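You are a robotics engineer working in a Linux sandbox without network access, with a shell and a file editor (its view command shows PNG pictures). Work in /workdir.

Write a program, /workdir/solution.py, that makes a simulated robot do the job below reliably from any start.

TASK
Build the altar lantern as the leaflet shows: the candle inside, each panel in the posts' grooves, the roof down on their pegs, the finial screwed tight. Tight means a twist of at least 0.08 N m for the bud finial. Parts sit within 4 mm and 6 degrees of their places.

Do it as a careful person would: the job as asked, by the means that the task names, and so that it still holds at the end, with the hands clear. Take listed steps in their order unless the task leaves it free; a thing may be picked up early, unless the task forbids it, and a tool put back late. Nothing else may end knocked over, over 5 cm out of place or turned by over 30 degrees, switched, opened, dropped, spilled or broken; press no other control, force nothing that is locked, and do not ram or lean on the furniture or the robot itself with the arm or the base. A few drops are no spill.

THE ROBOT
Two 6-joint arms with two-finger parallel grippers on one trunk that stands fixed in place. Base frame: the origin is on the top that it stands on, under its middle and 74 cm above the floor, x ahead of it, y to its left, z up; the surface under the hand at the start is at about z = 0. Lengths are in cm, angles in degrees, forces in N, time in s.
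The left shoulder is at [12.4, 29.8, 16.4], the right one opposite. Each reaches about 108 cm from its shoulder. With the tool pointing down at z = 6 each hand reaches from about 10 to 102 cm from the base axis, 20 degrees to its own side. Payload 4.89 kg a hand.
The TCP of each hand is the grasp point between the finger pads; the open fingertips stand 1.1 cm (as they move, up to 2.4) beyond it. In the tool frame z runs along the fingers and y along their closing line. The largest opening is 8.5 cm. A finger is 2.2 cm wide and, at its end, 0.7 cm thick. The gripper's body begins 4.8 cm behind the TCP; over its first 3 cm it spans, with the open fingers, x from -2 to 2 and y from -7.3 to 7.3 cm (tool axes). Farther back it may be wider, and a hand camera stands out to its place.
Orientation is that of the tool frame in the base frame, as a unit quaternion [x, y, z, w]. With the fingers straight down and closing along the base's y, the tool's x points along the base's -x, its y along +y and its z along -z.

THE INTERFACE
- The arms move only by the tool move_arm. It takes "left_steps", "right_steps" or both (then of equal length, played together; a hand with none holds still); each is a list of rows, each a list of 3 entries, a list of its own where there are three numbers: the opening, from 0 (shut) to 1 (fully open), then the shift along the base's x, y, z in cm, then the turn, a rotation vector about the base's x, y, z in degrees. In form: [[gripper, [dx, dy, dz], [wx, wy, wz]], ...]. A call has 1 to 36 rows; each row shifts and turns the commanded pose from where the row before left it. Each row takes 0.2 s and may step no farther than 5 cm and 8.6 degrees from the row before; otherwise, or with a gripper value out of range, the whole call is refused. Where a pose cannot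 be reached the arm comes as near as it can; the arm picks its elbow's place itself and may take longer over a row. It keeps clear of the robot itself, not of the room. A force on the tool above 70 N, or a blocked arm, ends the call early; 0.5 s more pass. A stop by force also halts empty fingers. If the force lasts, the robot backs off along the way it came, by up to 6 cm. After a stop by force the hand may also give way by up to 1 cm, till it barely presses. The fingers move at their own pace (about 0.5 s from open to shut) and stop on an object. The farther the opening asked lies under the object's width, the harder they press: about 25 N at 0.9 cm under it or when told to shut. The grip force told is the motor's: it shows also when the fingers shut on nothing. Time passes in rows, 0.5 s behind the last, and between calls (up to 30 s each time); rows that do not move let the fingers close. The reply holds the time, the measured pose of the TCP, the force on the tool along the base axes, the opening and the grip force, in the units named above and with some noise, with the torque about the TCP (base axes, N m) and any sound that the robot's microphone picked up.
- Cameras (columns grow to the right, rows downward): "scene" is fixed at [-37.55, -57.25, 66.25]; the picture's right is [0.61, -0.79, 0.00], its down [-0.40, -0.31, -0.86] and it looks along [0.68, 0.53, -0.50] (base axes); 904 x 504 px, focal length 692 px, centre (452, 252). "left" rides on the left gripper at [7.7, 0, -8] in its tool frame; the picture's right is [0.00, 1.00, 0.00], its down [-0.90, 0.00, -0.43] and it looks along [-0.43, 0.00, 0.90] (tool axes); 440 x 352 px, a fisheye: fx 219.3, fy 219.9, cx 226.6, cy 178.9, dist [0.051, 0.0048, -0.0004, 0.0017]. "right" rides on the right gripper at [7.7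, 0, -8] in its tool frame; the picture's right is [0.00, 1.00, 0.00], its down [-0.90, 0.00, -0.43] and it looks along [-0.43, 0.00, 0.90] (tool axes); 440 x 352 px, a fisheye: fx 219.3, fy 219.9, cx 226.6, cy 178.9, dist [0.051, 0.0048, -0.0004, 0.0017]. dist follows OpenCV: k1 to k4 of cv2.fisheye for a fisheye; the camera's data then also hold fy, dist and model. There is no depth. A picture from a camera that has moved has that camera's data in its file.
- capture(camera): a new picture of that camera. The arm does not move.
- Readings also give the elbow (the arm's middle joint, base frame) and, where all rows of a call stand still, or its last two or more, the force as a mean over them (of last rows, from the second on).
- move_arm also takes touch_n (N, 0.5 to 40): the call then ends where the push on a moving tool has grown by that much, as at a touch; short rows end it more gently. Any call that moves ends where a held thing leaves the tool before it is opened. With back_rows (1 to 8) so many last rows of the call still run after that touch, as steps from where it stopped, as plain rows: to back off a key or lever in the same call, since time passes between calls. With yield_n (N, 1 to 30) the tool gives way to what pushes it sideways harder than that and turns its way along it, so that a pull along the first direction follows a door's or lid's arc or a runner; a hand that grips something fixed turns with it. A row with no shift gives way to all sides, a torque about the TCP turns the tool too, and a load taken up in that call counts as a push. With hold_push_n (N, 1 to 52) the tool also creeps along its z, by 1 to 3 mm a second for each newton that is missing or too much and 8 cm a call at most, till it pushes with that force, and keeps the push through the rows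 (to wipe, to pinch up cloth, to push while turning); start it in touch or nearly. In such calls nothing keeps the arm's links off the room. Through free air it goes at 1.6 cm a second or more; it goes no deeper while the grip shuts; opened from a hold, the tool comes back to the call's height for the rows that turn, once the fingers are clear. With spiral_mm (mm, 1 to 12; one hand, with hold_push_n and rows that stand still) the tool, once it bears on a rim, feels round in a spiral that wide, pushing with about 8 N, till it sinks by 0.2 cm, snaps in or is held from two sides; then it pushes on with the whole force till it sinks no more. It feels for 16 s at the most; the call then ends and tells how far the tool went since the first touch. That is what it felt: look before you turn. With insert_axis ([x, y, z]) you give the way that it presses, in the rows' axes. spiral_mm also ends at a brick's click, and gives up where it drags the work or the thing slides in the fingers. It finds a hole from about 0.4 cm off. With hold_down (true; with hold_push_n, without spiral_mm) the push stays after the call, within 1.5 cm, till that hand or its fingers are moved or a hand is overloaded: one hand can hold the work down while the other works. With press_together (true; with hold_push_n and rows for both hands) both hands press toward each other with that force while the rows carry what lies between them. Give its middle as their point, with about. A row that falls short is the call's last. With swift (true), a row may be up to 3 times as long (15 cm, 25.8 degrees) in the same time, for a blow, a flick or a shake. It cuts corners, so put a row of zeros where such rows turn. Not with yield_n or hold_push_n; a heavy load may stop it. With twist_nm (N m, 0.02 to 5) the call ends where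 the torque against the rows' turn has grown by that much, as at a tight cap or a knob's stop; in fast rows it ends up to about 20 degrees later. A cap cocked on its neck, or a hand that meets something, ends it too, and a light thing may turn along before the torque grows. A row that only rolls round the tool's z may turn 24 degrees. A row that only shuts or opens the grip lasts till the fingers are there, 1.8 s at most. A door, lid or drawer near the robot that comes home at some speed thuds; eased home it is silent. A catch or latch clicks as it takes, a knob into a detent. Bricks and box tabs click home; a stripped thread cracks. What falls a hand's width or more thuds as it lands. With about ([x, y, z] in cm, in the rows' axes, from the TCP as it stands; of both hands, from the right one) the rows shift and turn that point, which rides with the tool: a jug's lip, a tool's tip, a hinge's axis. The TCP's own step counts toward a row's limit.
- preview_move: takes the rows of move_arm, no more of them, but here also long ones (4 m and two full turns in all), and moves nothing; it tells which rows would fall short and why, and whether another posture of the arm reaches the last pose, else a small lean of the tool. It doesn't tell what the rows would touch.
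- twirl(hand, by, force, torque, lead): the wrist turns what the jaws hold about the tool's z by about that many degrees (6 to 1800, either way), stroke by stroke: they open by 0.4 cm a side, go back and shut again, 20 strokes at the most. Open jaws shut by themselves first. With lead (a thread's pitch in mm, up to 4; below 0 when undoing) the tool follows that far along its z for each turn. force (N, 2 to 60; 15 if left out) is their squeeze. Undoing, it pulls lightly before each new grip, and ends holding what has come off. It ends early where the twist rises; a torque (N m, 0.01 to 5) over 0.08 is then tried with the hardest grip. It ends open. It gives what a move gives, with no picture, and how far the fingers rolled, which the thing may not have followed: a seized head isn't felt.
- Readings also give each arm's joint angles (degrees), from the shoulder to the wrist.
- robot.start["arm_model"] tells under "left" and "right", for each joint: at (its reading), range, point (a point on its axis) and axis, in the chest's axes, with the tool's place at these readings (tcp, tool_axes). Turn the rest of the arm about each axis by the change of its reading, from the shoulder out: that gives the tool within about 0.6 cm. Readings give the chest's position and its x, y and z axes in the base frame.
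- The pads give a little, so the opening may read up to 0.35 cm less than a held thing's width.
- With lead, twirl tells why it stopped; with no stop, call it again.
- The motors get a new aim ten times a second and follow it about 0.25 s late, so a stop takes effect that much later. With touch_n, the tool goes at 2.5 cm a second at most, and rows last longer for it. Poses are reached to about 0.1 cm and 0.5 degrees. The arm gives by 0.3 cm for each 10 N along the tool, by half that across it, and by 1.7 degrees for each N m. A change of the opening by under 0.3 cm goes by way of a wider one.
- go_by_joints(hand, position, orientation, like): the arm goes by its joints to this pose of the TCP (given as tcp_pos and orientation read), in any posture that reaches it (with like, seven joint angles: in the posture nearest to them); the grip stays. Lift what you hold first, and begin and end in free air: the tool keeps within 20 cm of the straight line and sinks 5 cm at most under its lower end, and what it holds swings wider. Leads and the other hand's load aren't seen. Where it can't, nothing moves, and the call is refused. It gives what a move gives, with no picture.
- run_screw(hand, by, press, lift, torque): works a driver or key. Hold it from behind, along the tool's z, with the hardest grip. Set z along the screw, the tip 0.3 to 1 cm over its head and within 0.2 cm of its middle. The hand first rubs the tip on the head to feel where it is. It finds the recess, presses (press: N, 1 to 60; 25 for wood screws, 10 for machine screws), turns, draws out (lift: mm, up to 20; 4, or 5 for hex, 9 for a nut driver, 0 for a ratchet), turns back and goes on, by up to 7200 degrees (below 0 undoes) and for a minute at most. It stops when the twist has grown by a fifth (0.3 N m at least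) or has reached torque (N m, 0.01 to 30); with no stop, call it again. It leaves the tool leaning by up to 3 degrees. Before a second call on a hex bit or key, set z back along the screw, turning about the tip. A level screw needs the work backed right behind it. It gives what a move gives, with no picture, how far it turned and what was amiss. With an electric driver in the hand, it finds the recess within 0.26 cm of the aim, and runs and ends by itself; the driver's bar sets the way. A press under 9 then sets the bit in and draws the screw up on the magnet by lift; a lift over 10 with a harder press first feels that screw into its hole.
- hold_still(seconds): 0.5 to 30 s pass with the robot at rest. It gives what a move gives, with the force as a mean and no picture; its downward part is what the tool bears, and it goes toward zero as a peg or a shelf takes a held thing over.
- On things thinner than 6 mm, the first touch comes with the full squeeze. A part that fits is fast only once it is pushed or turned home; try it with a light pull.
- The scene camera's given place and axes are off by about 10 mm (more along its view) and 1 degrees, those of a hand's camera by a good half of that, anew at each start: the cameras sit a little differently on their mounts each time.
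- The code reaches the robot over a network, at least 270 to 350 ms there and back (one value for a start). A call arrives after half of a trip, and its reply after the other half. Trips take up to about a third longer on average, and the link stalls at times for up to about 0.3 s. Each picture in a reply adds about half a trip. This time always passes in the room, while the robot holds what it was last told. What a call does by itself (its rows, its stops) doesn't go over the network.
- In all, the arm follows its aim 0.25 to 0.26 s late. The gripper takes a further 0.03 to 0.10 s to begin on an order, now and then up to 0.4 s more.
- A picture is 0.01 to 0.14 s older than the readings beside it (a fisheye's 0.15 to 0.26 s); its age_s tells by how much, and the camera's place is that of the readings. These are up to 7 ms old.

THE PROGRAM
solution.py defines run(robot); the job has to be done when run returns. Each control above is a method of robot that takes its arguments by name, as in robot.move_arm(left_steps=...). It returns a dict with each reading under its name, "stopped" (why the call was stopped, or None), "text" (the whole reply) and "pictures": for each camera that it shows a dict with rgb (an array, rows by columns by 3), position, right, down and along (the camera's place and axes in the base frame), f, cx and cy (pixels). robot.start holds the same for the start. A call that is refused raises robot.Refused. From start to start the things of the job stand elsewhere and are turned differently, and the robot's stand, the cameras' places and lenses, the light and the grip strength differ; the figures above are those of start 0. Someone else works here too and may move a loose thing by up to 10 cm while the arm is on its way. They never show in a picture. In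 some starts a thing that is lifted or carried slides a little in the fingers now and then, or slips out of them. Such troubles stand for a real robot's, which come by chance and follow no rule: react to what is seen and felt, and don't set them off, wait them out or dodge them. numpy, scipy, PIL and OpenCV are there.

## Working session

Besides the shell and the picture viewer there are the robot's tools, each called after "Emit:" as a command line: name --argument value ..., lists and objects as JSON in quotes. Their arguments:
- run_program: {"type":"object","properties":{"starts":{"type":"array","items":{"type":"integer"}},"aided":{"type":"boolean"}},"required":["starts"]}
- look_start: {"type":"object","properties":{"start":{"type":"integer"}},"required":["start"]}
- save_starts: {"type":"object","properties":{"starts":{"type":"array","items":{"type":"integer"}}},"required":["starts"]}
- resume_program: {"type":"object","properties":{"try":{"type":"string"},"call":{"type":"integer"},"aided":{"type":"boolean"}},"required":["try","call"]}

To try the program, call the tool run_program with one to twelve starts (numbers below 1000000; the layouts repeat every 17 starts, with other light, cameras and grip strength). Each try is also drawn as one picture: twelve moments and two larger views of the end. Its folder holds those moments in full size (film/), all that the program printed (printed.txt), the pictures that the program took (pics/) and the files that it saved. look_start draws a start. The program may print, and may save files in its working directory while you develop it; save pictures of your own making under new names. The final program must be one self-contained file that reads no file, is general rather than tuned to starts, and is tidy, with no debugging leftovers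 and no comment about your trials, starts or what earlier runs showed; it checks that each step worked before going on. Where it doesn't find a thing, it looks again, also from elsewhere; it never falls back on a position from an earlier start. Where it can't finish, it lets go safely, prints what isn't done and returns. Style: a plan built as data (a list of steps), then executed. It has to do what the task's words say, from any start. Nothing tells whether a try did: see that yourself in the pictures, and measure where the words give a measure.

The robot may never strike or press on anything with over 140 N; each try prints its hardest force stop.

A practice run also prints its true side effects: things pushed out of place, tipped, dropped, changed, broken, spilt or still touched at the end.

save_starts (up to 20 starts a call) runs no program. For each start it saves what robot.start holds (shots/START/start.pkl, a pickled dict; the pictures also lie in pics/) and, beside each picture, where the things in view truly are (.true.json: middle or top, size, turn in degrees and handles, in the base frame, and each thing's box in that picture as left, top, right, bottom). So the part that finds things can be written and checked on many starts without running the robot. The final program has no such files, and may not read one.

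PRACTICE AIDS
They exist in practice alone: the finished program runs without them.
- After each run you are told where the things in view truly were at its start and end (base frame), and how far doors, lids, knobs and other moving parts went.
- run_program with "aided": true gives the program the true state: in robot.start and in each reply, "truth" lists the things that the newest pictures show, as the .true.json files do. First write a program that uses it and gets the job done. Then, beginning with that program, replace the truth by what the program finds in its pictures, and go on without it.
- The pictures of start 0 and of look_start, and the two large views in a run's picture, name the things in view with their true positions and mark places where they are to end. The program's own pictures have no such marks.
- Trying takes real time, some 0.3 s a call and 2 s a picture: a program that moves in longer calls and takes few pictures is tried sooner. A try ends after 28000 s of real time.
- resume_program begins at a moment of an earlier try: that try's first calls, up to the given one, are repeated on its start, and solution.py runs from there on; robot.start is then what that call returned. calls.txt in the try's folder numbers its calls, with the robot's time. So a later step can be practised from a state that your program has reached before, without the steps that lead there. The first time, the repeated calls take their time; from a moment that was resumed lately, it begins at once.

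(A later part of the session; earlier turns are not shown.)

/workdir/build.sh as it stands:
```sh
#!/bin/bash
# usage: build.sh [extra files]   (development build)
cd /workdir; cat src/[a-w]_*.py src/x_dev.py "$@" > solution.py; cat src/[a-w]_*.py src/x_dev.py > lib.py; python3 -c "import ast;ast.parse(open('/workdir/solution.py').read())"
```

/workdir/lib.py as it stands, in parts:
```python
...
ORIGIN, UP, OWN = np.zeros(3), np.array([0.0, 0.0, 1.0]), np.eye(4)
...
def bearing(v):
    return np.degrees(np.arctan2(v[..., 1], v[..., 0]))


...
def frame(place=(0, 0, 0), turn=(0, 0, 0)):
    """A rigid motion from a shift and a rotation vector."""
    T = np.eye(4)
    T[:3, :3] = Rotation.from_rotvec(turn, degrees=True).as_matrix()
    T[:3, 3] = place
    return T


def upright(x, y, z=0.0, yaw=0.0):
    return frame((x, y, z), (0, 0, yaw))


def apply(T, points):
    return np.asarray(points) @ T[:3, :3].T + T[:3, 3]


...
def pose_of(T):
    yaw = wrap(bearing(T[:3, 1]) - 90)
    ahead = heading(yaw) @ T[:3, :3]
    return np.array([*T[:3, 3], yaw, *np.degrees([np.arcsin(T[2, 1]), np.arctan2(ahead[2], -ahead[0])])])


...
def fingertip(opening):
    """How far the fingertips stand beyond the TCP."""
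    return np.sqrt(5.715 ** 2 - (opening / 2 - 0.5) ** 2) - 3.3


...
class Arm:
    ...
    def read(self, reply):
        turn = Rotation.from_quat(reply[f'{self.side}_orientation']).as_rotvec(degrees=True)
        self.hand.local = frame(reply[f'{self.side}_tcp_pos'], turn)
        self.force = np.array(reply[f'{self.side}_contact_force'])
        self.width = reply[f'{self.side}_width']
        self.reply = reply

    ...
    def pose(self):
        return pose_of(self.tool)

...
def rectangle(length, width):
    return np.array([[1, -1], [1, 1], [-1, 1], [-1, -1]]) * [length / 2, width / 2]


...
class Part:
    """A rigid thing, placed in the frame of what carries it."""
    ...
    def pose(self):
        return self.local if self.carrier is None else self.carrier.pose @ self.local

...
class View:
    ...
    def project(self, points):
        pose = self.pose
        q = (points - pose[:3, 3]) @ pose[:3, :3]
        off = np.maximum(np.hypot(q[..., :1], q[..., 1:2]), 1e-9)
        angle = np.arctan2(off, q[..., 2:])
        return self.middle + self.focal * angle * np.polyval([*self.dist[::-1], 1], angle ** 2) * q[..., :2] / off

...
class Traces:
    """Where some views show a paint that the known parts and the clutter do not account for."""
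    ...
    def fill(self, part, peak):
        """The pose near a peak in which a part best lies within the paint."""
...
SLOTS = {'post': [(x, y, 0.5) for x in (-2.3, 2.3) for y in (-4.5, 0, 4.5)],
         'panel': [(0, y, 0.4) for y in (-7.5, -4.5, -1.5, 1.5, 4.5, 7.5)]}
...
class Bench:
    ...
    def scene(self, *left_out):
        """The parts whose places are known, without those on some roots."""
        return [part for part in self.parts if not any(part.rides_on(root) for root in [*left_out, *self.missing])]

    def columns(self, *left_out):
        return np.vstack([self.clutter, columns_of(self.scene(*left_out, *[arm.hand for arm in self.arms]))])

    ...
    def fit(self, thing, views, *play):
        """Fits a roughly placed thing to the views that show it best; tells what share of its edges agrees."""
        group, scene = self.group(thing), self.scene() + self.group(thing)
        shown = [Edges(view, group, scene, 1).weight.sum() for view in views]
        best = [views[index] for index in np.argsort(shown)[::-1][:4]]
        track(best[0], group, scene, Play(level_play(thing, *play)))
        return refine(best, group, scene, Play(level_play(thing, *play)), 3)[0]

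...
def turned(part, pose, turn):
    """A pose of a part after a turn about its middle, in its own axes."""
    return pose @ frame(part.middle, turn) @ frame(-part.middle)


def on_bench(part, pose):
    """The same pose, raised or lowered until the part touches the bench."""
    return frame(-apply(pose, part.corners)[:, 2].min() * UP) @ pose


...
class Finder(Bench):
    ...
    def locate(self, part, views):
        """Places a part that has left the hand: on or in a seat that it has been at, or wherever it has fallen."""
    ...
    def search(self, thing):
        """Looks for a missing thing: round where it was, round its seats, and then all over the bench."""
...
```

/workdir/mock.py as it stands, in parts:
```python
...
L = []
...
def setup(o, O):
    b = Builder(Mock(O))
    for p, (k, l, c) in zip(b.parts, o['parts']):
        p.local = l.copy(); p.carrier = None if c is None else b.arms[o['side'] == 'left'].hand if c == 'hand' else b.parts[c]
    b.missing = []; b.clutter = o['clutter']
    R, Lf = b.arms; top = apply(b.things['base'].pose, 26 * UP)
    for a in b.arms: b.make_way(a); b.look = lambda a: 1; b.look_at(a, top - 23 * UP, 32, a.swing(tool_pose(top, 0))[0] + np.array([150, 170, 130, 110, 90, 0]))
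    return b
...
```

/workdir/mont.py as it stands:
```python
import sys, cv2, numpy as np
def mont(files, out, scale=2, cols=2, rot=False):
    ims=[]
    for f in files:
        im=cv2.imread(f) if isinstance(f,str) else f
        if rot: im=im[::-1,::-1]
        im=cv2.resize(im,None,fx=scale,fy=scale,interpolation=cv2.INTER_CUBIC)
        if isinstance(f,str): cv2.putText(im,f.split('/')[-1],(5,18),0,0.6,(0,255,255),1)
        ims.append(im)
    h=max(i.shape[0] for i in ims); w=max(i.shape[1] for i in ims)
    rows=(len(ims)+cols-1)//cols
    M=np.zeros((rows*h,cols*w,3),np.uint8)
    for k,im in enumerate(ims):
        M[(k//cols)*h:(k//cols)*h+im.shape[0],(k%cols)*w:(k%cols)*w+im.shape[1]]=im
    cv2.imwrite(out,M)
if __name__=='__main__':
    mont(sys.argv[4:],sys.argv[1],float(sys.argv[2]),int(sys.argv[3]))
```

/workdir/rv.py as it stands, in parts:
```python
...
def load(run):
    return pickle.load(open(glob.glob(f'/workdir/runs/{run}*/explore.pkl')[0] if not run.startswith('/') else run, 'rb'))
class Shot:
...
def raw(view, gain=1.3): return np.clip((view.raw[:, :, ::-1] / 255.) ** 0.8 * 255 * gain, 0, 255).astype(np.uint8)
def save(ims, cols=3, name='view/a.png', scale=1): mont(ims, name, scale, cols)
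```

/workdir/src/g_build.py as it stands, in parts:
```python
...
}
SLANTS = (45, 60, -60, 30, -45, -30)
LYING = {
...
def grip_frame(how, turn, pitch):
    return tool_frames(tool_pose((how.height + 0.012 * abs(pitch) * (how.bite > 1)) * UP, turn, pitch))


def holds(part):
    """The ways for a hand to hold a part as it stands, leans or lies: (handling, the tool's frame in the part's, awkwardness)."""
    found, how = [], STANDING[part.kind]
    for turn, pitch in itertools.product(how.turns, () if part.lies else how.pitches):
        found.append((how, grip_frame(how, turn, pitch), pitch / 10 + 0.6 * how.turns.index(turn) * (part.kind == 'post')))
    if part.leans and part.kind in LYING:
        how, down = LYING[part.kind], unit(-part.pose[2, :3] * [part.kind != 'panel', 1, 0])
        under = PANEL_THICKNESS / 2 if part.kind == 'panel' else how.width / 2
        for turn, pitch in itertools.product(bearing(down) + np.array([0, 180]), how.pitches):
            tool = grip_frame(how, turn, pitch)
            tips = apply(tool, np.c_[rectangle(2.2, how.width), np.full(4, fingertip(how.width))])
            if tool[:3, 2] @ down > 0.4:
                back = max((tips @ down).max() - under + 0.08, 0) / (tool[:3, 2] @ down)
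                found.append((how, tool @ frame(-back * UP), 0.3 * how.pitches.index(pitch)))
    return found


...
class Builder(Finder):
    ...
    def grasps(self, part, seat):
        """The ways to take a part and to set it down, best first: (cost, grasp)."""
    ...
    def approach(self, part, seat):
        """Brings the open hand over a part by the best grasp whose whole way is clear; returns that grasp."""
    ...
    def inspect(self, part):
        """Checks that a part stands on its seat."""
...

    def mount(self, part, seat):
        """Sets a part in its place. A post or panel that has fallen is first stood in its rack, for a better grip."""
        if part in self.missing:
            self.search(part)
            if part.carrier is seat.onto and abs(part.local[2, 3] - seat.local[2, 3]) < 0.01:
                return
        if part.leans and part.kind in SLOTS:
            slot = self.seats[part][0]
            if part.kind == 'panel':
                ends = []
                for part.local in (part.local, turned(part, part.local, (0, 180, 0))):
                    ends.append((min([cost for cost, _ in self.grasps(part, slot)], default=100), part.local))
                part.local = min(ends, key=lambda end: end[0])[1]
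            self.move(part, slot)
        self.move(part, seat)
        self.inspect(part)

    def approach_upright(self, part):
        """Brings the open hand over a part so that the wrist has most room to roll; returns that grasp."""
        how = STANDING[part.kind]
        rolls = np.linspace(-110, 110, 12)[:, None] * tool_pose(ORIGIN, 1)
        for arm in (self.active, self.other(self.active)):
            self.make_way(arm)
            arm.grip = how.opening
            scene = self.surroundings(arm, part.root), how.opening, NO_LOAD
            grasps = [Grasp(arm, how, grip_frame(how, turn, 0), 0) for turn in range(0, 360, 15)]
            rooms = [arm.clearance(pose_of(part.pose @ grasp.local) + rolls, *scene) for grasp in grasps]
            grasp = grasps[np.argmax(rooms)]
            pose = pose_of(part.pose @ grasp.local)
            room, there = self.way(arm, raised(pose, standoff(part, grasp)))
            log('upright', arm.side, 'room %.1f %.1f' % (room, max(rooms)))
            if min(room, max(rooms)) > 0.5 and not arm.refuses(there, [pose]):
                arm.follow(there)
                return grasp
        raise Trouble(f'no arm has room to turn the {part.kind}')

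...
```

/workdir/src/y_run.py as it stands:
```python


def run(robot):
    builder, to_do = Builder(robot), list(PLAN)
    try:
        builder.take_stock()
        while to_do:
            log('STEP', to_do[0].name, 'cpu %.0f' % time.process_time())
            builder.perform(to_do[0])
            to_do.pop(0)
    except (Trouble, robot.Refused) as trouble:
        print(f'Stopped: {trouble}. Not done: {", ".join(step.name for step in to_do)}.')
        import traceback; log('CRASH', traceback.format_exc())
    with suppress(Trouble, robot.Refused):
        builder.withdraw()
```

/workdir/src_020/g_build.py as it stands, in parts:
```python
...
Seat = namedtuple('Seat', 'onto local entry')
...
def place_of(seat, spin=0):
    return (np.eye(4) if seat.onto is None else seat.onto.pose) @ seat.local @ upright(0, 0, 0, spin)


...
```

View /workdir/view/a.png

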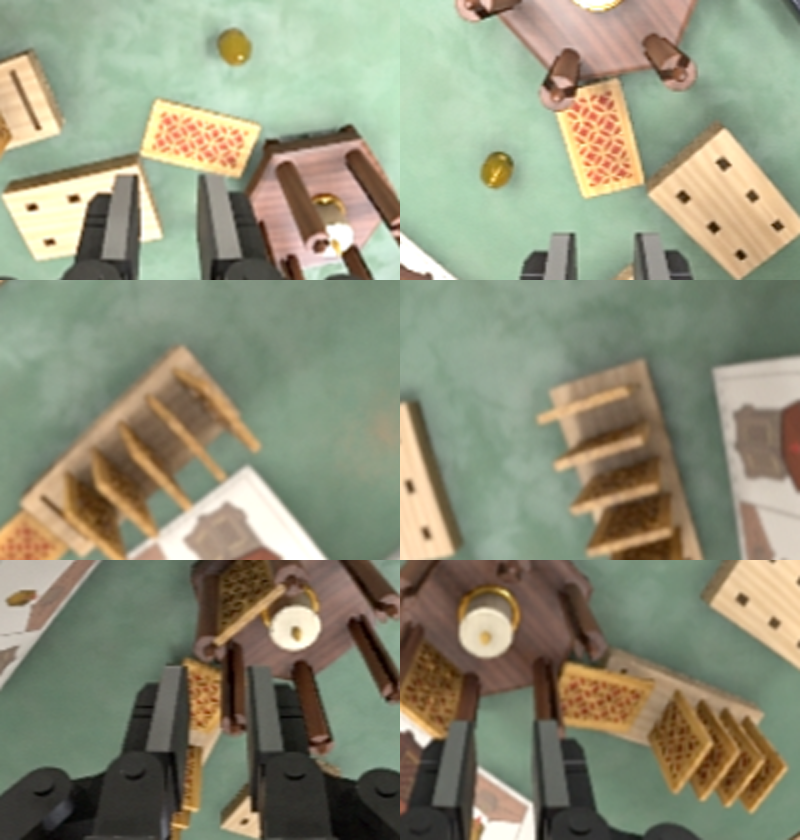

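```bash
cd /workdir; awk '/INJECT panel 1/{f=1} f' runs/024_start308/log.txt | grep -vE "preview|look #" | awk '/TROUBLE the panel is not where/{g=1} g' | grep -E "approach|sight|held|PROBE|ENTRY|PUSHED|HOME|INSPECT|TROUBLE|STEP|w=5" | cut -c1-170 | awk '!/w=5/ || n++<2' | head -24;  awk '/INJECT panel 3/{f=1} f' runs/024_start308/log.txt | grep -E "approach|held|PROBE|ENTRY|PUSHED|HOME|INSPECT|TROUBLE|STEP" | cut -c1-170 | head -16
```

```text
TROUBLE the panel is not where it was seen
approach right [-90.  45.] 180 room 2.5 2.5
sight panel 1.00 104 [-0.01  0.    0.03 -0.   -0.14  0.  ]
   [793] r 2r  pose=[ 37.96  -0.62   2.22 -88.92  -0.08 -45.08] miss=[-2.19 -0.89  0.5 ] F=[-0.1 -0.7  0.2] w=5.82 g=18.5  
   [795] r 7r  pose=[ 38.    -0.55   5.24 -88.92  -0.08 -45.08] miss=[-1.79 -0.19  0.7 ] F=[ 0.1  0.3 -0.9] w=5.82 g=18.6  
held panel [0.99 0.93 0.93] foot [ 0.26  0.07 -0.07] turn [-0.28  0.97  0.23]
held panel [0.82 0.76 0.76] foot [0.11 0.07 0.17] turn [-0.24 -0.61  0.28]
sight panel rack 1.00 114 [ 0.02 -0.04  0.    0.    0.    0.27]
PROBE panel [0. 0. 0.]
ENTRY False foot mm [-1.02  1.2   8.59]
HOME True foot mm [0.09 1.12 1.64]
approach right [-180.    0.] 180 room 2.5 2.5
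sight panel rack 0.81 695 [-0.03  0.04  0.    0.    0.   -0.22]
sight base 0.89 740 [-0.01 -0.03  0.    0.    0.   -0.03]
PROBE panel [0. 0. 0.]
ENTRY False foot mm [-0.01 -0.3  91.71]
HOME True foot mm [ 0.18 -0.9   0.4 ]
sight base 0.83 996 [0.02 0.01 0.   0.   0.   0.16]
INSPECT panel 0.69 63 [ 0.03  0.02 -0.07 -0.13  0.07 -0.41]
STEP panel 2 cpu 117
approach right [0. 0.] 180 room 2.5 2.5
sight panel rack 0.84 630 [ 0.02 -0.02  0.    0.    0.   -0.  ]
sight base 0.89 757 [ 0.05 -0.02  0.    0.    0.   -0.  ]
PROBE panel [0. 0. 0.]
TROUBLE it slipped out of the fingers
approach right [90. 45.] 0 room 2.5 2.5
held panel [0.94 0.88 0.88] foot [ 0.16  0.07 -0.03] turn [-0.15  0.27  0.32]
held panel [0.86 0.8  0.8 ] foot [0.15 0.04 0.07] turn [-0.06 -0.33  0.37]
PROBE panel [0. 0. 0.]
ENTRY True foot mm [ 0.07  0.19 19.27]
PUSHED 0 foot mm [ 0.48  0.05 19.13]
PUSHED 1.5 foot mm [ 1.14  0.12 19.16]
PUSHED -3 foot mm [-0.15 -0.21 19.1 ]
held panel [0.85 0.79 0.79] foot [0.13 0.05 0.07] turn [ 0.02 -0.6   0.57]
PROBE panel [0. 0. 0.]
ENTRY True foot mm [ 0.6  -0.35 19.14]
PUSHED 0 foot mm [ 1.26 -0.11 18.98]
PUSHED 1.5 foot mm [ 1.27 -0.2  18.9 ]
PUSHED -3 foot mm [ 0.66 -0.71 19.08]
held panel [0.85 0.75 0.75] foot [0.1  0.06 0.1 ] turn [ 0.06 -0.86  0.75]
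```

```bash
cd /workdir; export OMP_NUM_THREADS=1; python - <<'E'
p='src/g_build.py'; s=open(p).read()
s=s.replace("SLANTS = (45, 60, -60, 30, -45, -30)","SLANTS = (45, 60, -60, 30, -45, -30, 75, -75, 90, -90, 15, 0, 105)")
s=s.replace('''        for turn, pitch in itertools.product(bearing(down) + np.array([0, 180]), how.pitches):
            tool = grip_frame(how, turn, pitch)
            tips = apply(tool, np.c_[rectangle(2.2, how.width), np.full(4, fingertip(how.width))])
            if tool[:3, 2] @ down > 0.4:
                back = max((tips @ down).max() - under + 0.08, 0) / (tool[:3, 2] @ down)
                found.append((how, tool @ frame(-back * UP), 0.3 * how.pitches.index(pitch)))
''','''        for turn, pitch, lower in itertools.product(bearing(down) + np.array([0, 180]), how.pitches, (0, 2) if part.kind in SLOTS else (0,)):
            tool = frame(-lower * UP) @ grip_frame(how, turn, pitch)
            tips = apply(tool, np.c_[rectangle(2.2, how.width), np.full(4, fingertip(how.width))])
            if part.lies:
                # The fingertips stop short of what the part lies on.
                tool = frame(-max((tips @ down).max() - under + 0.08, 0) * down) @ tool
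            if (part.pose @ tool)[2, 2] < -0.45:
                found.append((how, tool, 0.15 * (how.pitches.index(pitch) + lower)))
''')
a=s.index("    def mount(self"); b=s.index("    def approach_upright(")
s=s[:a]+'''    def can_move(self, part, seat):
        """Whether some grasp takes a fallen part to a seat; a panel is held by whichever end serves better."""
        ends = []
        for part.local in [part.local] + [turned(part, part.local, (0, 180, 0))] * (part.kind == 'panel'):
            ends.append((min([cost for cost, _ in self.grasps(part, seat)], default=np.inf), part.local))
        cost, part.local = min(ends, key=lambda end: end[0])
        return cost < np.inf

    def clear_spots(self, part):
        """Seats for a lying part where the bench has most room."""
        cells = self.cells[(np.abs(self.cells - [32, 0]) < [16, 50]).all(1)]
        room = cdist(cells, np.vstack([self.columns(part), *[arm.foot for arm in self.arms]])[:, :2]).min(1)
        for _ in range(3):
            spot = cells[room.argmax()]
            room[np.linalg.norm(cells - spot, axis=1) < 12] = 0
            for yaw in range(0, 360, 45):
                yield Seat(None, on_bench(part, upright(*spot, 0, yaw) @ frame(turn=(90, 0, 0)) @ frame(-part.middle)), 0.3)

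    def stand_up(self, part):
        """Stands a fallen post or panel in its rack; where it lies too cramped for that, by way of a clear spot."""
        slot = self.seats[part][0]
        if not self.can_move(part, slot):
            for spot in self.clear_spots(part):
                if self.can_move(Part(part.kind, spot.local), slot) and self.can_move(part, spot):
                    self.move(part, spot)
                    self.can_move(part, slot)
                    break
        self.move(part, slot)

    def mount(self, part, seat):
        """Sets a part in its place."""
        if part in self.missing:
            self.search(part)
            if part.carrier is seat.onto and abs(part.local[2, 3] - seat.local[2, 3]) < 0.01:
                return
        if part.leans and part.kind in SLOTS:
            self.stand_up(part)
        self.move(part, seat)
        self.inspect(part)

'''+s[b:]
open(p,'w').write(s)
E
./build.sh src/y_run.py src/z_dev.py
cat >> mock.py <<'E'
def final_state(run):
    O = load(run); o = O[-1]; b = setup(o, O); b.missing = [b.parts[i] for i in o['lost']]; b.cells = o['cells']
    b.seats = {p: [Seat(None if k is None else b.parts[k], l, e) for k, l, e in ss] for p, ss in zip(b.parts, o['seats'])}
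    b.active = b.arms[o['side'] == 'left']
    from rv import Shot
    n = next(k for k in range(1, 99) if O[-k - 1]['lost'] != o['lost'])
    return b, b.missing[0], [Shot(x).view for x in O[-min(n, 8):]]
E
cat > t21.py <<'E'
from mock import *
for run in sys.argv[1:]:
    b,part,V=final_state(run); b.locate(part,V); print(run,[l for l in L if 'LOCATE' in l][-1])
    if part in b.missing: continue
    def move(part,seat):
        g=b.approach(part,seat); print('  move',g.arm.side,pose_of(part.pose@g.local).round(0),'->',pose_of(place_of(seat,g.spin)@g.local).round(0),[l for l in L if l.startswith('grasps')][-1][-30:],L[-2][-14:]); part.carrier,part.local=seat.onto,seat.local@upright(0,0,0,g.spin)
    b.move=move; t=time.time()
    try: b.stand_up(part)
    except Trouble as e: print('  ',e)
    print('  time %.0f'%(time.time()-t),flush=True)
E
python t21.py 024_start306 024_start308 024_start309 > /tmp/a.txt & python t21.py 023_start306 023_start304 023_start307; wait; cat /tmp/a.txt
```

```text
023_start306 LOCATE panel 1.0 [31.34  7.33  1.38] [0.6  0.79 0.15]
  move left [ 32.   8.   3.  54.   7. -36.] -> [33. 12.  6. 93.  0. 45.] ray([-90., -60.]), 0, 0.2)] 24 0 room 2.5 2.4
  time 3
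023_start304 LOCATE post 0.93 [3.24 5.88 1.  ] [-0.99 -0.15  0.  ]
   no arm can take the post to its place
  time 26
023_start307 LOCATE post 0.97 [40.12  1.95  0.99] [-0.17  0.98  0.  ]
  move left [ 40.   5.   3. -80.   0.  30.] -> [ 10.   6.  10. -92.   0. -60.] -104.9,   60. ]), 180, 5.1)] 4 0 room 2.5 2.5
  time 3
024_start306 LOCATE panel 1.03 [24.42  0.73  0.26] [ 0.5   0.86 -0.  ]
  move left [  25.    2.    2. -120.   -0.   30.] -> [ 33.  12.   6. -87.   0. -60.] y([ 90., -75.]), 180, 0.4)] 13 0 room 2.5 2.5
  time 3Traceback (most recent call last):
  File "/workdir/t21.py", line 3, in <module>
    b,part,V=final_state(run); b.locate(part,V); print(run,[l for l in L if 'LOCATE' in l][-1])
                               ~~~~~~~~^^^^^^^^
  File "/workdir/lib.py", line 1177, in locate
    if max(share for share, _ in trials) < 0.85:
       ~~~^^^^^^^^^^^^^^^^^^^^^^^^^^^^^^
ValueError: max() iterable argument is empty
```

```bash
cd /workdir; export OMP_NUM_THREADS=1; awk '/INJECT panel 5/{f=1} f' runs/024_start308/log.txt | grep -E "INJECT|TROUBLE|LOCATE|locate|grasps|sight|find|approach" | cut -c1-140 | head -40 | uniq; grep -E "^find" runs/024_start308/log.txt | cut -c1-150;  python t21.py 024_start309
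```

```text
INJECT panel 5 ('miss', (6, -0.5, 6))
TROUBLE it slipped out of the fingers
locate seats [0.34, 0.34, 0.45]
locate peak [37.37 -8.21  1.81] 0.4498818439918951
LOCATE panel 0.45 [16.82  0.49  8.74] [-0.  0.  1.]
locate seats [0.39, 0.39, 0.4]
locate peak [37.23 -8.02  2.13] 0.4011846666937873
locate peak [ -8.   -25.55   3.  ] 0.4011846666937873
locate peak [ -8. -23.  10.] 0.4011846666937873
LOCATE panel 0.4 [16.91  0.57  8.72] [-0.  0.  1.]
locate seats [0.45, 0.45, 0.29]
locate peak [37.36 -7.9   2.03] 0.44994703330589747
locate peak [ 30.26 -63.61  10.  ] 0.44994703330589747
locate peak [ -8.   -25.53   3.  ] 0.44994703330589747
LOCATE panel 0.45 [37.4  24.23  5.44] [-0.  0.  1.]
TROUBLE the panel is not to be found
locate seats [0.66, 0.66, 0.42]
locate peak [37.25 -8.32  1.62] 0.6584154265239136
LOCATE panel 0.66 [37.51 24.18 -0.65] [-0.  0.  1.]
grasps [] 0
TROUBLE no arm can take the panel to its place
grasps [] 0
TROUBLE no arm can take the panel to its place
grasps [] 0
TROUBLE no arm can take the panel to its place
find base [(0.83, 0.97, array([ 19.9 ,   5.33, -32.67]))]
find roof [(0.82, 0.91, array([ 30.33, -23.71,  -5.21]))]
find post rack [(0.64, 0.92, array([16.39, 25.73, -5.04])), (0.64, 0.77, array([ 16.39,  25.72, 174.99]))]
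find panel rack [(0.74, 0.87, array([37.56, 19.49,  0.65]))]
find candle [(0.9, 0.98, array([ 14.4 , -11.59,   0.01]))]
find finial [(0.73, 0.98, array([37.31, -7.88,  0.68]))]
find finial [(0.8, 0.99, array([37.29, -7.84, -0.49]))]
find finial [(0.8, 0.99, array([37.27, -7.83, -0.41]))]
find finial [(0.8, 0.99, array([37.28, -7.84, -0.6 ]))]
024_start309 LOCATE panel 0.89 [36.18 14.29  3.76] [ 0.37 -0.88  0.3 ]
  move left [ 37.  12.   6. 114.  -3. -17.] -> [  21.  -42.    2. -180.    0.   -0.] ay([-90., -75.]), 180, 6.1)] 5 0 room 2.5 1.2
   no arm can take the panel to its place
  time 16
```

```bash
cd /workdir; export OMP_NUM_THREADS=1; grep -E "sight finial|sight candle|sight roof" runs/024_start308/log.txt | cut -c1-100;  sed -i "s/except Trouble as e: print('  ',e)/except Trouble as e: print('  ',e); print(*[l[:150] for l in L[-8:] if 'prev' not in l],sep='\\\\n')/" t21.py; python t21.py 024_start309; cat > t22.py <<'E'
from mock import *
from rv import *
O=load('024_start308'); idx=[i for i,o in enumerate(O) if o['lost'] and o['parts'][o['lost'][0]][0]=='panel']
first=[i for i in idx if i-1 not in idx][2]; O2=O[:first+4]
import mock; mock.load=lambda r:O2
b,part,V=final_state('x'); print(len(V)); b.missing=[part]
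T=Traces(V,'gilt',b.scene(),b.clutter)
for seed in range(1):
    part.local=T.fill(part,apply(place_of(b.seats[part][0]),part.middle)); print(apply(part.pose,part.middle),part.pose[:3,2]); print(b.fit(part,V,0.4,4,0.4,4),apply(part.pose,part.middle),part.pose[:3,2])
ims=[]
for v,im in zip(V,T.images):
    u=tuple(map(float,v.project(np.array([37.5,25.6,6.4]))))
    ims+= [cv2.resize(cv2.getRectSubPix(x,(110,110),u),None,fx=2.5,fy=2.5) for x in (raw(v),np.repeat((im[...,:1]*(im[...,1:]>0)*255).astype(np.uint8),3,2))]
save(ims,4)
E
python t22.py
```

```text
sight candle 0.96 54 [ 0.07  0.02  0.    0.    0.   -0.22]
sight finial 0.45 16 [ 0. -0.  0.  0.  0.  0.]
sight finial 0.40 17 [ 0.02 -0.04  0.    0.    0.    0.  ]
sight finial 0.53 16 [ 0.04 -0.04  0.    0.    0.    0.01]
sight finial 0.45 16 [ 0.05 -0.02  0.    0.    0.   -0.  ]
024_start309 LOCATE panel 0.89 [36.18 14.29  3.76] [ 0.37 -0.88  0.3 ]
  move left [ 37.  12.   6. 114.  -3. -17.] -> [  21.  -42.    2. -180.    0.   -0.] ay([-90., -75.]), 180, 6.1)] 5 0 room 2.5 1.2
   no arm can take the panel to its place
grasps [('l', array([-90., -90.]), 180, 2.7), ('l', array([90., 75.]), 180, 5.5), ('l', array([-90., -75.]), 180, 6.1)] 5
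approach left [-90. -90.] 180 room 2.5 1.2
grasps [('r', array([90., 30.]), 0, 5.6)] 1
grasps [] 0
grasps [('r', array([90., 30.]), 0, 5.6)] 1
travel left [ 26.94  20.32  52.   -19.61   0.     0.  ] room 2.5
approach right [90. 30.] 0 room 0.4 2.3
  time 16Traceback (most recent call last):
  File "/workdir/t22.py", line 4, in <module>
    first=[i for i in idx if i-1 not in idx][2]; O2=O[:first+4]
          ~~~~~~~~~~~~~~~~~~~~~~~~~~~~~~~~~~^^^
IndexError: list index out of range
```

```bash
cd /workdir; export OMP_NUM_THREADS=1; grep -HE "^sight (finial|candle|roof|base|post|panel)" runs/0{18,19,2}*/log.txt | sed 's/ rack/_rack/; s/runs.//; s/.log.txt:sight//' | awk '$3<0.72 {print $1,$2,$3,$4}' | tr '\n' ';'; echo; sed -i "s/first=\[i for i in idx if i-1 not in idx\]\[2\]/first=[i for i in idx if i-1 not in idx][-1]/; s/^O=load('024_start308'); idx=.*/O=load('024_start308'); idx=[i for i,o in enumerate(O) if any(o['parts'][k][0]=='panel' for k in o['lost'])]/" t22.py; sed -i "s/    b,part,V=final_state(run)/    b,part,V=final_state(run)/" t21.py; sed -i "s/return b, b.missing\[0\], \[Shot(x).view for x in O\[-min/return b, b.missing[-1], [Shot(x).view for x in O[-min/" mock.py; python t22.py
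```

```text
018_start0 candle 0.49 57;018_start0 candle 0.52 57;018_start0 candle 0.53 57;018_start0 candle 0.50 57;018_start1 candle 0.04 56;018_start1 candle 0.48 56;018_start1 candle 0.57 56;018_start1 candle 0.51 56;018_start4 candle 0.58 55;018_start4 candle 0.55 56;018_start4 candle 0.53 55;018_start4 candle 0.55 54;018_start6 candle 0.03 57;018_start6 candle 0.54 60;018_start6 candle 0.62 60;019_start34 candle 0.06 54;019_start34 base 0.00 0;019_start35 base 0.70 921;019_start35 base 0.00 0;019_start37 base 0.00 0;019_start39 base 0.00 0;019_start40 base 0.00 0;020_start242 base 0.00 0;020_start36 base 0.00 0;020_start36 finial 0.71 35;020_start41 base 0.00 0;020_start42 base 0.00 0;020_start43 base 0.00 0;020_start44 base 0.69 901;020_start44 base 0.68 894;020_start44 base 0.00 0;020_start44 finial 0.02 34;020_start46 base 0.00 0;020_start47 base 0.00 0;020_start48 base 0.00 0;020_start49 candle 0.04 56;020_start49 base 0.00 0;020_start49 roof 0.62 217;020_start49 base 0.68 259;021_start62 finial 0.62 5;022_start300 base 0.00 0;022_start301 base 0.00 0;022_start302 panel_rack 0.55 651;022_start302 panel_rack 0.57 623;022_start302 base 0.00 0;022_start303 base 0.00 0;023_start305 finial 0.00 0;023_start305 base 0.00 0;024_start308 finial 0.45 16;024_start308 finial 0.40 17;024_start308 finial 0.53 16;024_start308 finial 0.45 16;
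4
[37.77 20.78  2.3 ] [0.07 1.   0.01]
0.7202893057207744 [38.48 20.87  2.  ] [-0.02  1.    0.01]
```

```bash
cd /workdir; ls; ls src; wc -l src/*; cat build.sh; cat faults.py
```

```text
build.sh
cal.pkl
cal1.py
data.py
dev.py
exp.py
exp_collect.py
faults.py
heldset.py
lib.py
mock.py
mont.py
ov.py
ovl.py
pics
runs
rv.py
shots
solution.py
src
src_020
start0
summ.py
t.py
t1.py
t10.py
t11.py
t12.py
t13.py
t14.py
t15.py
t16.py
t17.py
t18.py
t19.py
t2.py
t20.py
t21.py
t22.py
t3.py
t4.py
t5.py
t6.py
t7.py
t8.py
t9.py
view
a_head.py
b_arm.py
c_shapes.py
d_sight.py
e_survey.py
exp.py
exp2.py
exp3.py
f_bench.py
f_find.py
g_build.py
h_plan.py
x_dev.py
y_run.py
z_dev.py
    12 src/a_head.py
   339 src/b_arm.py
   135 src/c_shapes.py
   248 src/d_sight.py
   158 src/e_survey.py
   170 src/exp.py
   178 src/exp2.py
    15 src/exp3.py
   220 src/f_bench.py
   111 src/f_find.py
   393 src/g_build.py
    15 src/h_plan.py
    24 src/x_dev.py
    15 src/y_run.py
    41 src/z_dev.py
  2074 total
#!/bin/bash
# usage: build.sh [extra files]   (development build)
cd /workdir; cat src/[a-w]_*.py src/x_dev.py "$@" > solution.py; cat src/[a-w]_*.py src/x_dev.py > lib.py; python3 -c "import ast;ast.parse(open('/workdir/solution.py').read())"
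FAULTS = {
 306: {'panel 1': [('drop', 0.4)], 'panel 5': [('drop', 0.6)]},
 308: {'panel 1': [('miss', (5, -0.4, -5))], 'panel 3': [('miss', (5, 0.4, 4))], 'panel 5': [('miss', (6, -0.5, 6))]},
 309: {'panel 2': [('miss', (5, -0.4, 5))], 'panel 4': [('miss', (5, -0.6, -4))], 'panel 6': [('miss', (6, 0.5, 6))]},
}
```

```bash
cd /workdir; cat src/a_head.py src/b_arm.py
```

```text
"""Builds the altar lantern. Lengths are in cm, angles in degrees, forces in N."""
import itertools
from collections import namedtuple
from contextlib import suppress

import cv2
import numpy as np
from scipy.ndimage import binary_dilation, binary_erosion, binary_fill_holes, binary_opening, gaussian_filter1d
from scipy.spatial import cKDTree
from scipy.spatial.distance import cdist
from scipy.spatial.transform import Rotation


# ---------------------------------------------------------------- geometry

ORIGIN, UP, OWN = np.zeros(3), np.array([0.0, 0.0, 1.0]), np.eye(4)


def wrap(angle, period=360.0):
    return (angle + period / 2) % period - period / 2


def heading(angle):
    """Level unit vectors at these angles from the x axis."""
    a = np.radians(angle)
    return np.stack([np.cos(a), np.sin(a), np.zeros_like(a)], -1)


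def bearing(v):
    return np.degrees(np.arctan2(v[..., 1], v[..., 0]))


def unit(v):
    return v / np.maximum(np.linalg.norm(v, axis=-1, keepdims=True), 1e-9)


def frame(place=(0, 0, 0), turn=(0, 0, 0)):
    """A rigid motion from a shift and a rotation vector."""
    T = np.eye(4)
    T[:3, :3] = Rotation.from_rotvec(turn, degrees=True).as_matrix()
    T[:3, 3] = place
    return T


def upright(x, y, z=0.0, yaw=0.0):
    return frame((x, y, z), (0, 0, yaw))


def apply(T, points):
    return np.asarray(points) @ T[:3, :3].T + T[:3, 3]


def turn_between(T_from, T_to):
    """The rotation vector, in base axes, that takes one frame's axes to another's."""
    return Rotation.from_matrix(T_to[:3, :3] @ T_from[:3, :3].T).as_rotvec(degrees=True)


def tool_pose(place, yaw, pitch=0.0):
    """A pose (x, y, z, yaw, roll, pitch); pitch swings the fingers away from the camera, roll tilts their closing line."""
    return np.array([*place, yaw, 0.0, pitch])


def tool_frames(poses):
    poses = np.asarray(poses, float)
    yaw, (roll, pitch) = poses[..., 3], np.radians([poses[..., 4:5], poses[..., 5:]])
    ahead, aside = heading(yaw), heading(yaw + 90)
    over = UP * np.cos(roll) - aside * np.sin(roll)
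    T = np.zeros(poses.shape[:-1] + (4, 4))
    T[..., :3, 0] = -ahead * np.cos(pitch) - over * np.sin(pitch)
    T[..., :3, 1] = aside * np.cos(roll) + UP * np.sin(roll)
    T[..., :3, 2] = ahead * np.sin(pitch) - over * np.cos(pitch)
    T[..., :3, 3] = poses[..., :3]
    T[..., 3, 3] = 1
    return T


def pose_of(T):
    yaw = wrap(bearing(T[:3, 1]) - 90)
    ahead = heading(yaw) @ T[:3, :3]
    return np.array([*T[:3, 3], yaw, *np.degrees([np.arcsin(T[2, 1]), np.arctan2(ahead[2], -ahead[0])])])


def raised(pose, dz):
    return pose + np.array([0, 0, dz, 0, 0, 0])


def chain(a, b, radius, count):
    """Spheres (x, y, z, r) that fill the capsules from points a to points b."""
    a, b = np.asarray(a, float), np.asarray(b, float)
    t = np.linspace(0, 1, count)[:, None]
    centres = a[..., None, :] * (1 - t) + b[..., None, :] * t
    return np.concatenate([centres, np.full(centres.shape[:-1] + (1,), radius)], -1)


class Obstacles:
    """Thin columns (x, y, top) that stand on the bench, and spheres (x, y, z, r)."""

    def __init__(self, columns, spheres):
        points = np.vstack([columns - drop * UP for drop in np.arange(0, 90, 1.5)])
        self.tree, self.spheres = cKDTree(points[points[:, 2] > 0]), spheres

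    def gap(self, spheres):
        centres, radii = spheres[..., :3].reshape(-1, 3), spheres[..., 3].ravel()
        to_columns = self.tree.query(centres, distance_upper_bound=12)[0] - 0.4
        to_spheres = (cdist(centres, self.spheres[:, :3]) - self.spheres[:, 3]).min(1)
        return (np.minimum(to_columns, to_spheres) - radii).min()


# ---------------------------------------------------------------- the arms

FULL_OPENING = 8.5
LOOSE_HEIGHT = 6.3  # of the tallest thing that someone may have put in the way
CAMERA = frame((7.7, 0.0, -8.0), (0, -25.5, 0)) @ upright(0, 0, 0, 90)
STILL = (np.zeros(3), np.zeros(3))
MAST = np.vstack([chain([0.5, 0, 1], [0.5, 0, 3], 5.2, 2), *[chain([-9, y, 9], [5.5, y, 9], 1.6, 11) for y in (-1.2, 1.2)],
                  chain([1, 0, 10], [-15, 0, 88], 2.3, 24), [[-10, 0, 84, 8]]])


def fingertip(opening):
    """How far the fingertips stand beyond the TCP."""
    return np.sqrt(5.715 ** 2 - (opening / 2 - 0.5) ** 2) - 3.3


def hand_spheres(opening):
    """The gripper and its camera as spheres in the tool frame; the last two are the fingertips."""
    y, z = opening / 2, fingertip(opening)
    finger = np.array([[0, y + 0.4, z - 1.0, 1.0], [0, y + 0.6, z - 2.8, 1.2], [0, y + 0.7, z - 5.5, 1.5],
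                       [0, y + 2.3, z - 5.8, 1.2], [0, y / 2 + 3.6, z - 8.0, 1.8], [0, 4.2, -8.5, 2.2]])
    body = [[0, 0, -7.0, 2.2], [0, 0, -10.5, 3.9], [0, 0, -13, 3.9], [4.8, 0, -11.5, 2.0], [8.3, 0, -9.5, 2.8]]
    return np.vstack([body, *zip(finger[::-1], finger[::-1] * [1, -1, 1, 1])])


class Trouble(Exception):
    """A step did not go as planned."""


class Slipped(Trouble):
    """The held part left the fingers."""


class Arm:
    """One arm: its shape, its readings and its moves."""

    SHOULDER_Z, OFFSET, UPPER, FORE, WRIST, HAND = 16.4, 13.4, 42.5, 39.2, 10.0, 24.2

    def __init__(self, robot, side):
        self.robot, self.side = robot, side
        self.inward = 1 if side == 'right' else -1
        self.foot = np.array([*robot.start['arm_model'][side]['point'][0][:2], 0.0])
        self.hand, self.mount = Part('hand', np.eye(4), solids=[]), Part('mount', np.eye(4), solids=[])
        self.load = np.zeros((0, 4))
        self.read(robot.start)
        self.aim = self.tool.copy()
        self.grip = min(self.width, FULL_OPENING)

    def read(self, reply):
        turn = Rotation.from_quat(reply[f'{self.side}_orientation']).as_rotvec(degrees=True)
        self.hand.local = frame(reply[f'{self.side}_tcp_pos'], turn)
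        self.force = np.array(reply[f'{self.side}_contact_force'])
        self.width = reply[f'{self.side}_width']
        self.reply = reply

    @property
    def tool(self):
        return self.hand.local

    @property
    def pose(self):
        return pose_of(self.tool)

    def swing(self, poses):
        """The bearing of the arm's plane, and the wrist's distance along it."""
        T = tool_frames(poses)
        wrist = T[..., :3, 3] - self.HAND * T[..., :3, 2] - self.foot
        out = np.sqrt(np.maximum(wrist[..., 0] ** 2 + wrist[..., 1] ** 2 - self.OFFSET ** 2, 1e-6))
        return bearing(wrist) - self.inward * np.degrees(np.arctan2(self.OFFSET, out)), out

    def in_plane(self, swing, out, z, roll=0.0):
        """The pose with the fingers down, given by the arm's plane."""
        p = self.foot + out * heading(swing) + self.inward * self.OFFSET * heading(swing + 90)
        return tool_pose(p + z * UP, swing + roll)

    def unwound(self, pose):
        """The same pose with the yaw that the wrist reaches without passing its end."""
        pose = np.array(pose, float)
        swing = self.swing(pose)[0]
        pose[3] = swing + wrap(pose[3] - swing)
        return pose

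    def shape(self, poses, opening, load):
        """Spheres of the arm's root, its middle and its hand at these poses, and whether it reaches them."""
        poses = np.atleast_2d(poses)
        T = tool_frames(poses)
        along = T[:, :3, 2]
        swing, out = self.swing(poses)
        u, v = heading(swing), self.inward * heading(swing + 90)
        normal = np.cross(v, along)
        link = -self.inward * unit(normal)
        wrist = T[:, :3, 3] - self.HAND * along
        bend = wrist - self.WRIST * link
        hub = np.broadcast_to(self.foot + self.SHOULDER_Z * UP, u.shape)
        a, b = np.sum((bend - hub) * u, 1), bend[:, 2] - self.SHOULDER_Z
        fold = np.arccos(np.clip((a * a + b * b - self.UPPER ** 2 - self.FORE ** 2) / (2 * self.UPPER * self.FORE), -1, 1))
        lean = np.arctan2(a, b) - np.arctan2(self.FORE * np.sin(fold), self.UPPER + self.FORE * np.cos(fold))
        elbow = hub + self.UPPER * (np.sin(lean)[:, None] * u + np.cos(lean)[:, None] * UP)
        roll = np.degrees(np.arccos(np.clip(-np.sum(T[:, :3, 0] * link, 1), -1, 1)))
        reached = ((fold > np.radians(14)) & (fold < np.radians(162)) & (roll < 172) & (out > 8)
                   & (np.linalg.norm(normal, axis=1) > 0.4))
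        root = np.hstack([chain(hub - 13 * UP, hub - 7 * UP, 6.8, 2), chain(hub, hub + 15.5 * v, 6.1, 5),
                          chain(hub + 13.8 * v, elbow + 13.8 * v, 5.0, 11)])
        middle = np.hstack([chain(elbow, elbow + 14.7 * v, 5.8, 4), chain(elbow + 0.7 * v, bend - 12.7 * v, 4.0, 11),
                            chain(bend - 14.5 * v, bend, 4.0, 5), chain(bend - link, wrist, 4.0, 4),
                            chain(wrist - 2 * along, wrist + 9 * along, 4.0, 4)])
        local = np.vstack([hand_spheres(opening), load])
        hand = np.concatenate([np.einsum('nij,mj->nmi', T[:, :3, :3], local[:, :3]) + T[:, None, :3, 3],
                               np.broadcast_to(local[:, 3:], (len(T), len(local), 1))], -1)
        return root, middle, hand, reached

    def spheres(self, pose):
        return np.hstack(self.shape(pose, self.width, self.load)[:3])[0]

    def gaps(self, poses, obstacles, opening, load, floor=0.0):
        """How far the arm stays from the obstacles, from where the robot holds it off itself, and the hand from both
        the obstacles and a level floor."""
        root, middle, hand, reached = self.shape(poses, opening, load)
        if not reached.all():
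            return np.full(3, -100.0)
        ends = np.hstack([middle[:, 12:], hand])
        own = np.linalg.norm(ends[:, :, None, :3] - root[:, None, :, :3], axis=-1) - ends[:, :, None, 3] - root[:, None, :, 3]
        low = np.hstack([middle, hand if floor else hand[:, :-2 - len(load)]])
        return np.array([obstacles.gap(np.hstack([root, middle])), own.min() - 3.0,
                         min(obstacles.gap(hand), (low[..., 2] - low[..., 3]).min() - floor)])

    def clearance(self, poses, *scene):
        return self.gaps(poses, *scene).min()

    def leg(self, start, goal, curved=False):
        """Poses a row apart from one pose to another: straight, or round the arm's foot."""
        t = np.linspace(0, 1, 50)[:, None]
        dense = start + (goal - start) * t
        if curved:
            ends = np.array([start[:3], goal[:3]]) - self.foot
            angle, radius = bearing(ends), np.hypot(ends[:, 0], ends[:, 1])
            dense[:, :2] = (self.foot + (radius[0] + np.diff(radius) * t) * heading(angle[0] + np.diff(angle) * t[:, 0]))[:, :2]
        steps = np.diff(dense, axis=0)
        rows = 49 * max(np.linalg.norm(steps[:, :3], axis=1).max() / 4.0, np.linalg.norm(steps[:, 3:], axis=1).max() / 7.5)
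        at = np.linspace(0, 49, int(rows) + 2)
        return np.array([np.interp(at, np.arange(50), column) for column in dense.T]).T

    def route(self, start, goal, *scene):
        """The lowest clear way up, across and down between two poses, or else the clearest: (clearance, poses)."""
        start, goal = self.unwound(start), self.unwound(goal)
        allowed = [np.maximum(1.8, 2.8 - self.gaps(pose, *scene)) for pose in (start, goal)]
        best, merit = (-100.0, None), -100.0
        for height in [0, *np.arange(min(start[2], goal[2]) + 4, 53, 4)] if np.max(allowed) < 100 else []:
            a, b = raised(start, max(height - start[2], 0)), raised(goal, max(height - goal[2], 0))
            up, down = self.leg(start, a), self.leg(b, goal)
            shafts = np.min([self.gaps(poses, *scene) + more for poses, more in zip((up, down), allowed)], 0)
            for curved in (False, True) if shafts.min() > 0 else ():
                across = self.leg(a, b, curved)
                gaps = np.min([self.gaps(across, *scene, LOOSE_HEIGHT), shafts, [2.5] * 3], 0)
                if gaps.sum() + 10 * min(gaps.min(), 0.6) > merit + 0.1:
                    merit = gaps.sum() + 10 * min(gaps.min(), 0.6)
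                    best = gaps.min(), np.vstack([poses[1:] for poses in (up, across, down) if np.ptp(poses, axis=0).any()] or [goal])
                if gaps.min() == 2.5:
                    return best
        return best

    def refuses(self, *ways):
        """Whether the robot itself would stop short somewhere along these ways."""
        poses = [way[int(index)] for way in ways for index in np.linspace(0, len(way) - 1, min(len(way), 17))]
        frames = [self.aim, *tool_frames(poses)]
        steps = [[self.grip / FULL_OPENING, (U[:3, 3] - T[:3, 3]).tolist(), turn_between(T, U).tolist()]
                 for T, U in zip(frames, frames[1:])]
        text = self.robot.preview_move(**{f'{self.side}_steps': steps})['text']
        log('   preview', text[:200])
        return 'fall short' in text

    def send(self, rows, **options):
        """Plays rows of (shift, turn) with the present grip; tells whether a touch ended them."""
        steps = [[self.grip / FULL_OPENING, shift.tolist(), turn.tolist()] for shift, turn in rows]
        self.read(self.robot.move_arm(**{f'{self.side}_steps': steps}, **options))
        for shift, turn in rows:
            self.aim[:3, :3] = frame(turn=turn)[:3, :3] @ self.aim[:3, :3]
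            self.aim[:3, 3] += shift
        trace(self, rows, options)
        stopped = self.reply['stopped'] or ''
        if 'touch_n' in options and 'as was asked' in stopped or 'hold_push_n' in options:
            self.aim[2, 3] = self.tool[2, 3]
        elif stopped or 'out of reach' in self.reply['text']:
            self.aim = self.tool.copy()
            if 'left the tool' in stopped:
                raise Slipped('it slipped out of the fingers')
            raise Trouble(f'the {self.side} arm was stopped: {stopped or "out of reach"}')
        return bool(stopped)

    def follow(self, poses):
        """Moves through free air along some poses, and comes to rest."""
        frames = [self.aim, *tool_frames(poses)]
        rows = []
        for T, U in zip(frames, frames[1:]):
            shift, turn = U[:3, 3] - T[:3, 3], turn_between(T, U)
            count = int(max(np.linalg.norm(shift) / 4.9, np.linalg.norm(turn) / 8.4)) + 1
            rows += [(shift / count, turn / count)] * count
        rows += [STILL] * 2
        for first in range(0, len(rows), 36):
            self.send(rows[first:first + 36])
        miss, twist = self.tool[:3, 3] - self.aim[:3, 3], turn_between(self.aim, self.tool)
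        self.aim[:3, 3] += np.where(np.abs(miss) > 0.2, 1.0, 0.3) * miss
        self.aim[:3, :3] = frame(turn=np.where(np.abs(twist) > 0.5, 1.0, 0.3) * twist)[:3, :3] @ self.aim[:3, :3]

    def glide(self, goal, point=ORIGIN):
        """Sinks to a nearby pose in short stages, each of which mends what the last one missed at a point of the tool;
        tells whether a touch stopped it."""
        wanted = tool_frames(goal)
        for stages in (4, 3, 2, 1, 1, 1, 1):
            shift, turn = apply(wanted, point) - apply(self.tool, point), turn_between(self.tool, wanted)
            turn *= np.abs(turn) > [0.55, 0.55, 0.3]
            if np.hypot(*shift[:2]) < 0.05 and not turn.any() and abs(shift[2]) < 0.12:
                break
            shift -= np.cross(np.radians(turn), self.tool[:3, :3] @ point)
            shift *= np.where(np.abs(shift) > 0.15, 1.0, 0.8) / [1, 1, stages]
            count = int(max(np.linalg.norm(shift) / 0.4, np.linalg.norm(turn) / 3)) + 1
            if self.send([(shift / count, turn / count)] * count + [STILL], touch_n=6):
                return True
        return False

    def lower(self, distance, step, touch):
        """Goes down by a distance or until a touch of this force; tells whether it touched."""
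        count = min(int(abs(distance) / step) + 1, 36)
        return self.send([(-UP * distance / count, STILL[1])] * count, touch_n=touch)

    def rise(self, distance, step=0.6):
        count = min(int(abs(distance) / step) + 1, 35)
        self.send([(UP * distance / count, STILL[1])] * count + [STILL])

    def push(self, force, rows, twist=0.0, point=ORIGIN):
        """Presses down for some rows, first twisting about the upright line through a point of the tool."""
        turn = twist / 2 * UP
        shift = np.cross(self.tool[:3, :3] @ point, np.radians(turn))
        self.send([(shift, turn)] * 2 + [STILL] * (rows - 2), hold_push_n=force, insert_axis=[0, 0, -1])

    def twirl(self, angle, torque, pitch):
        """Turns what stands between the jaws down its thread; tells why it stopped early, if it did."""
        self.read(self.robot.twirl(hand=self.side, by=angle, force=15, torque=torque, lead=10 * pitch))
        self.aim, self.grip = self.tool.copy(), self.width
        return self.reply['stopped'] or ''

    def set_grip(self, opening):
        self.grip = opening
        self.send([STILL] * 2)
```

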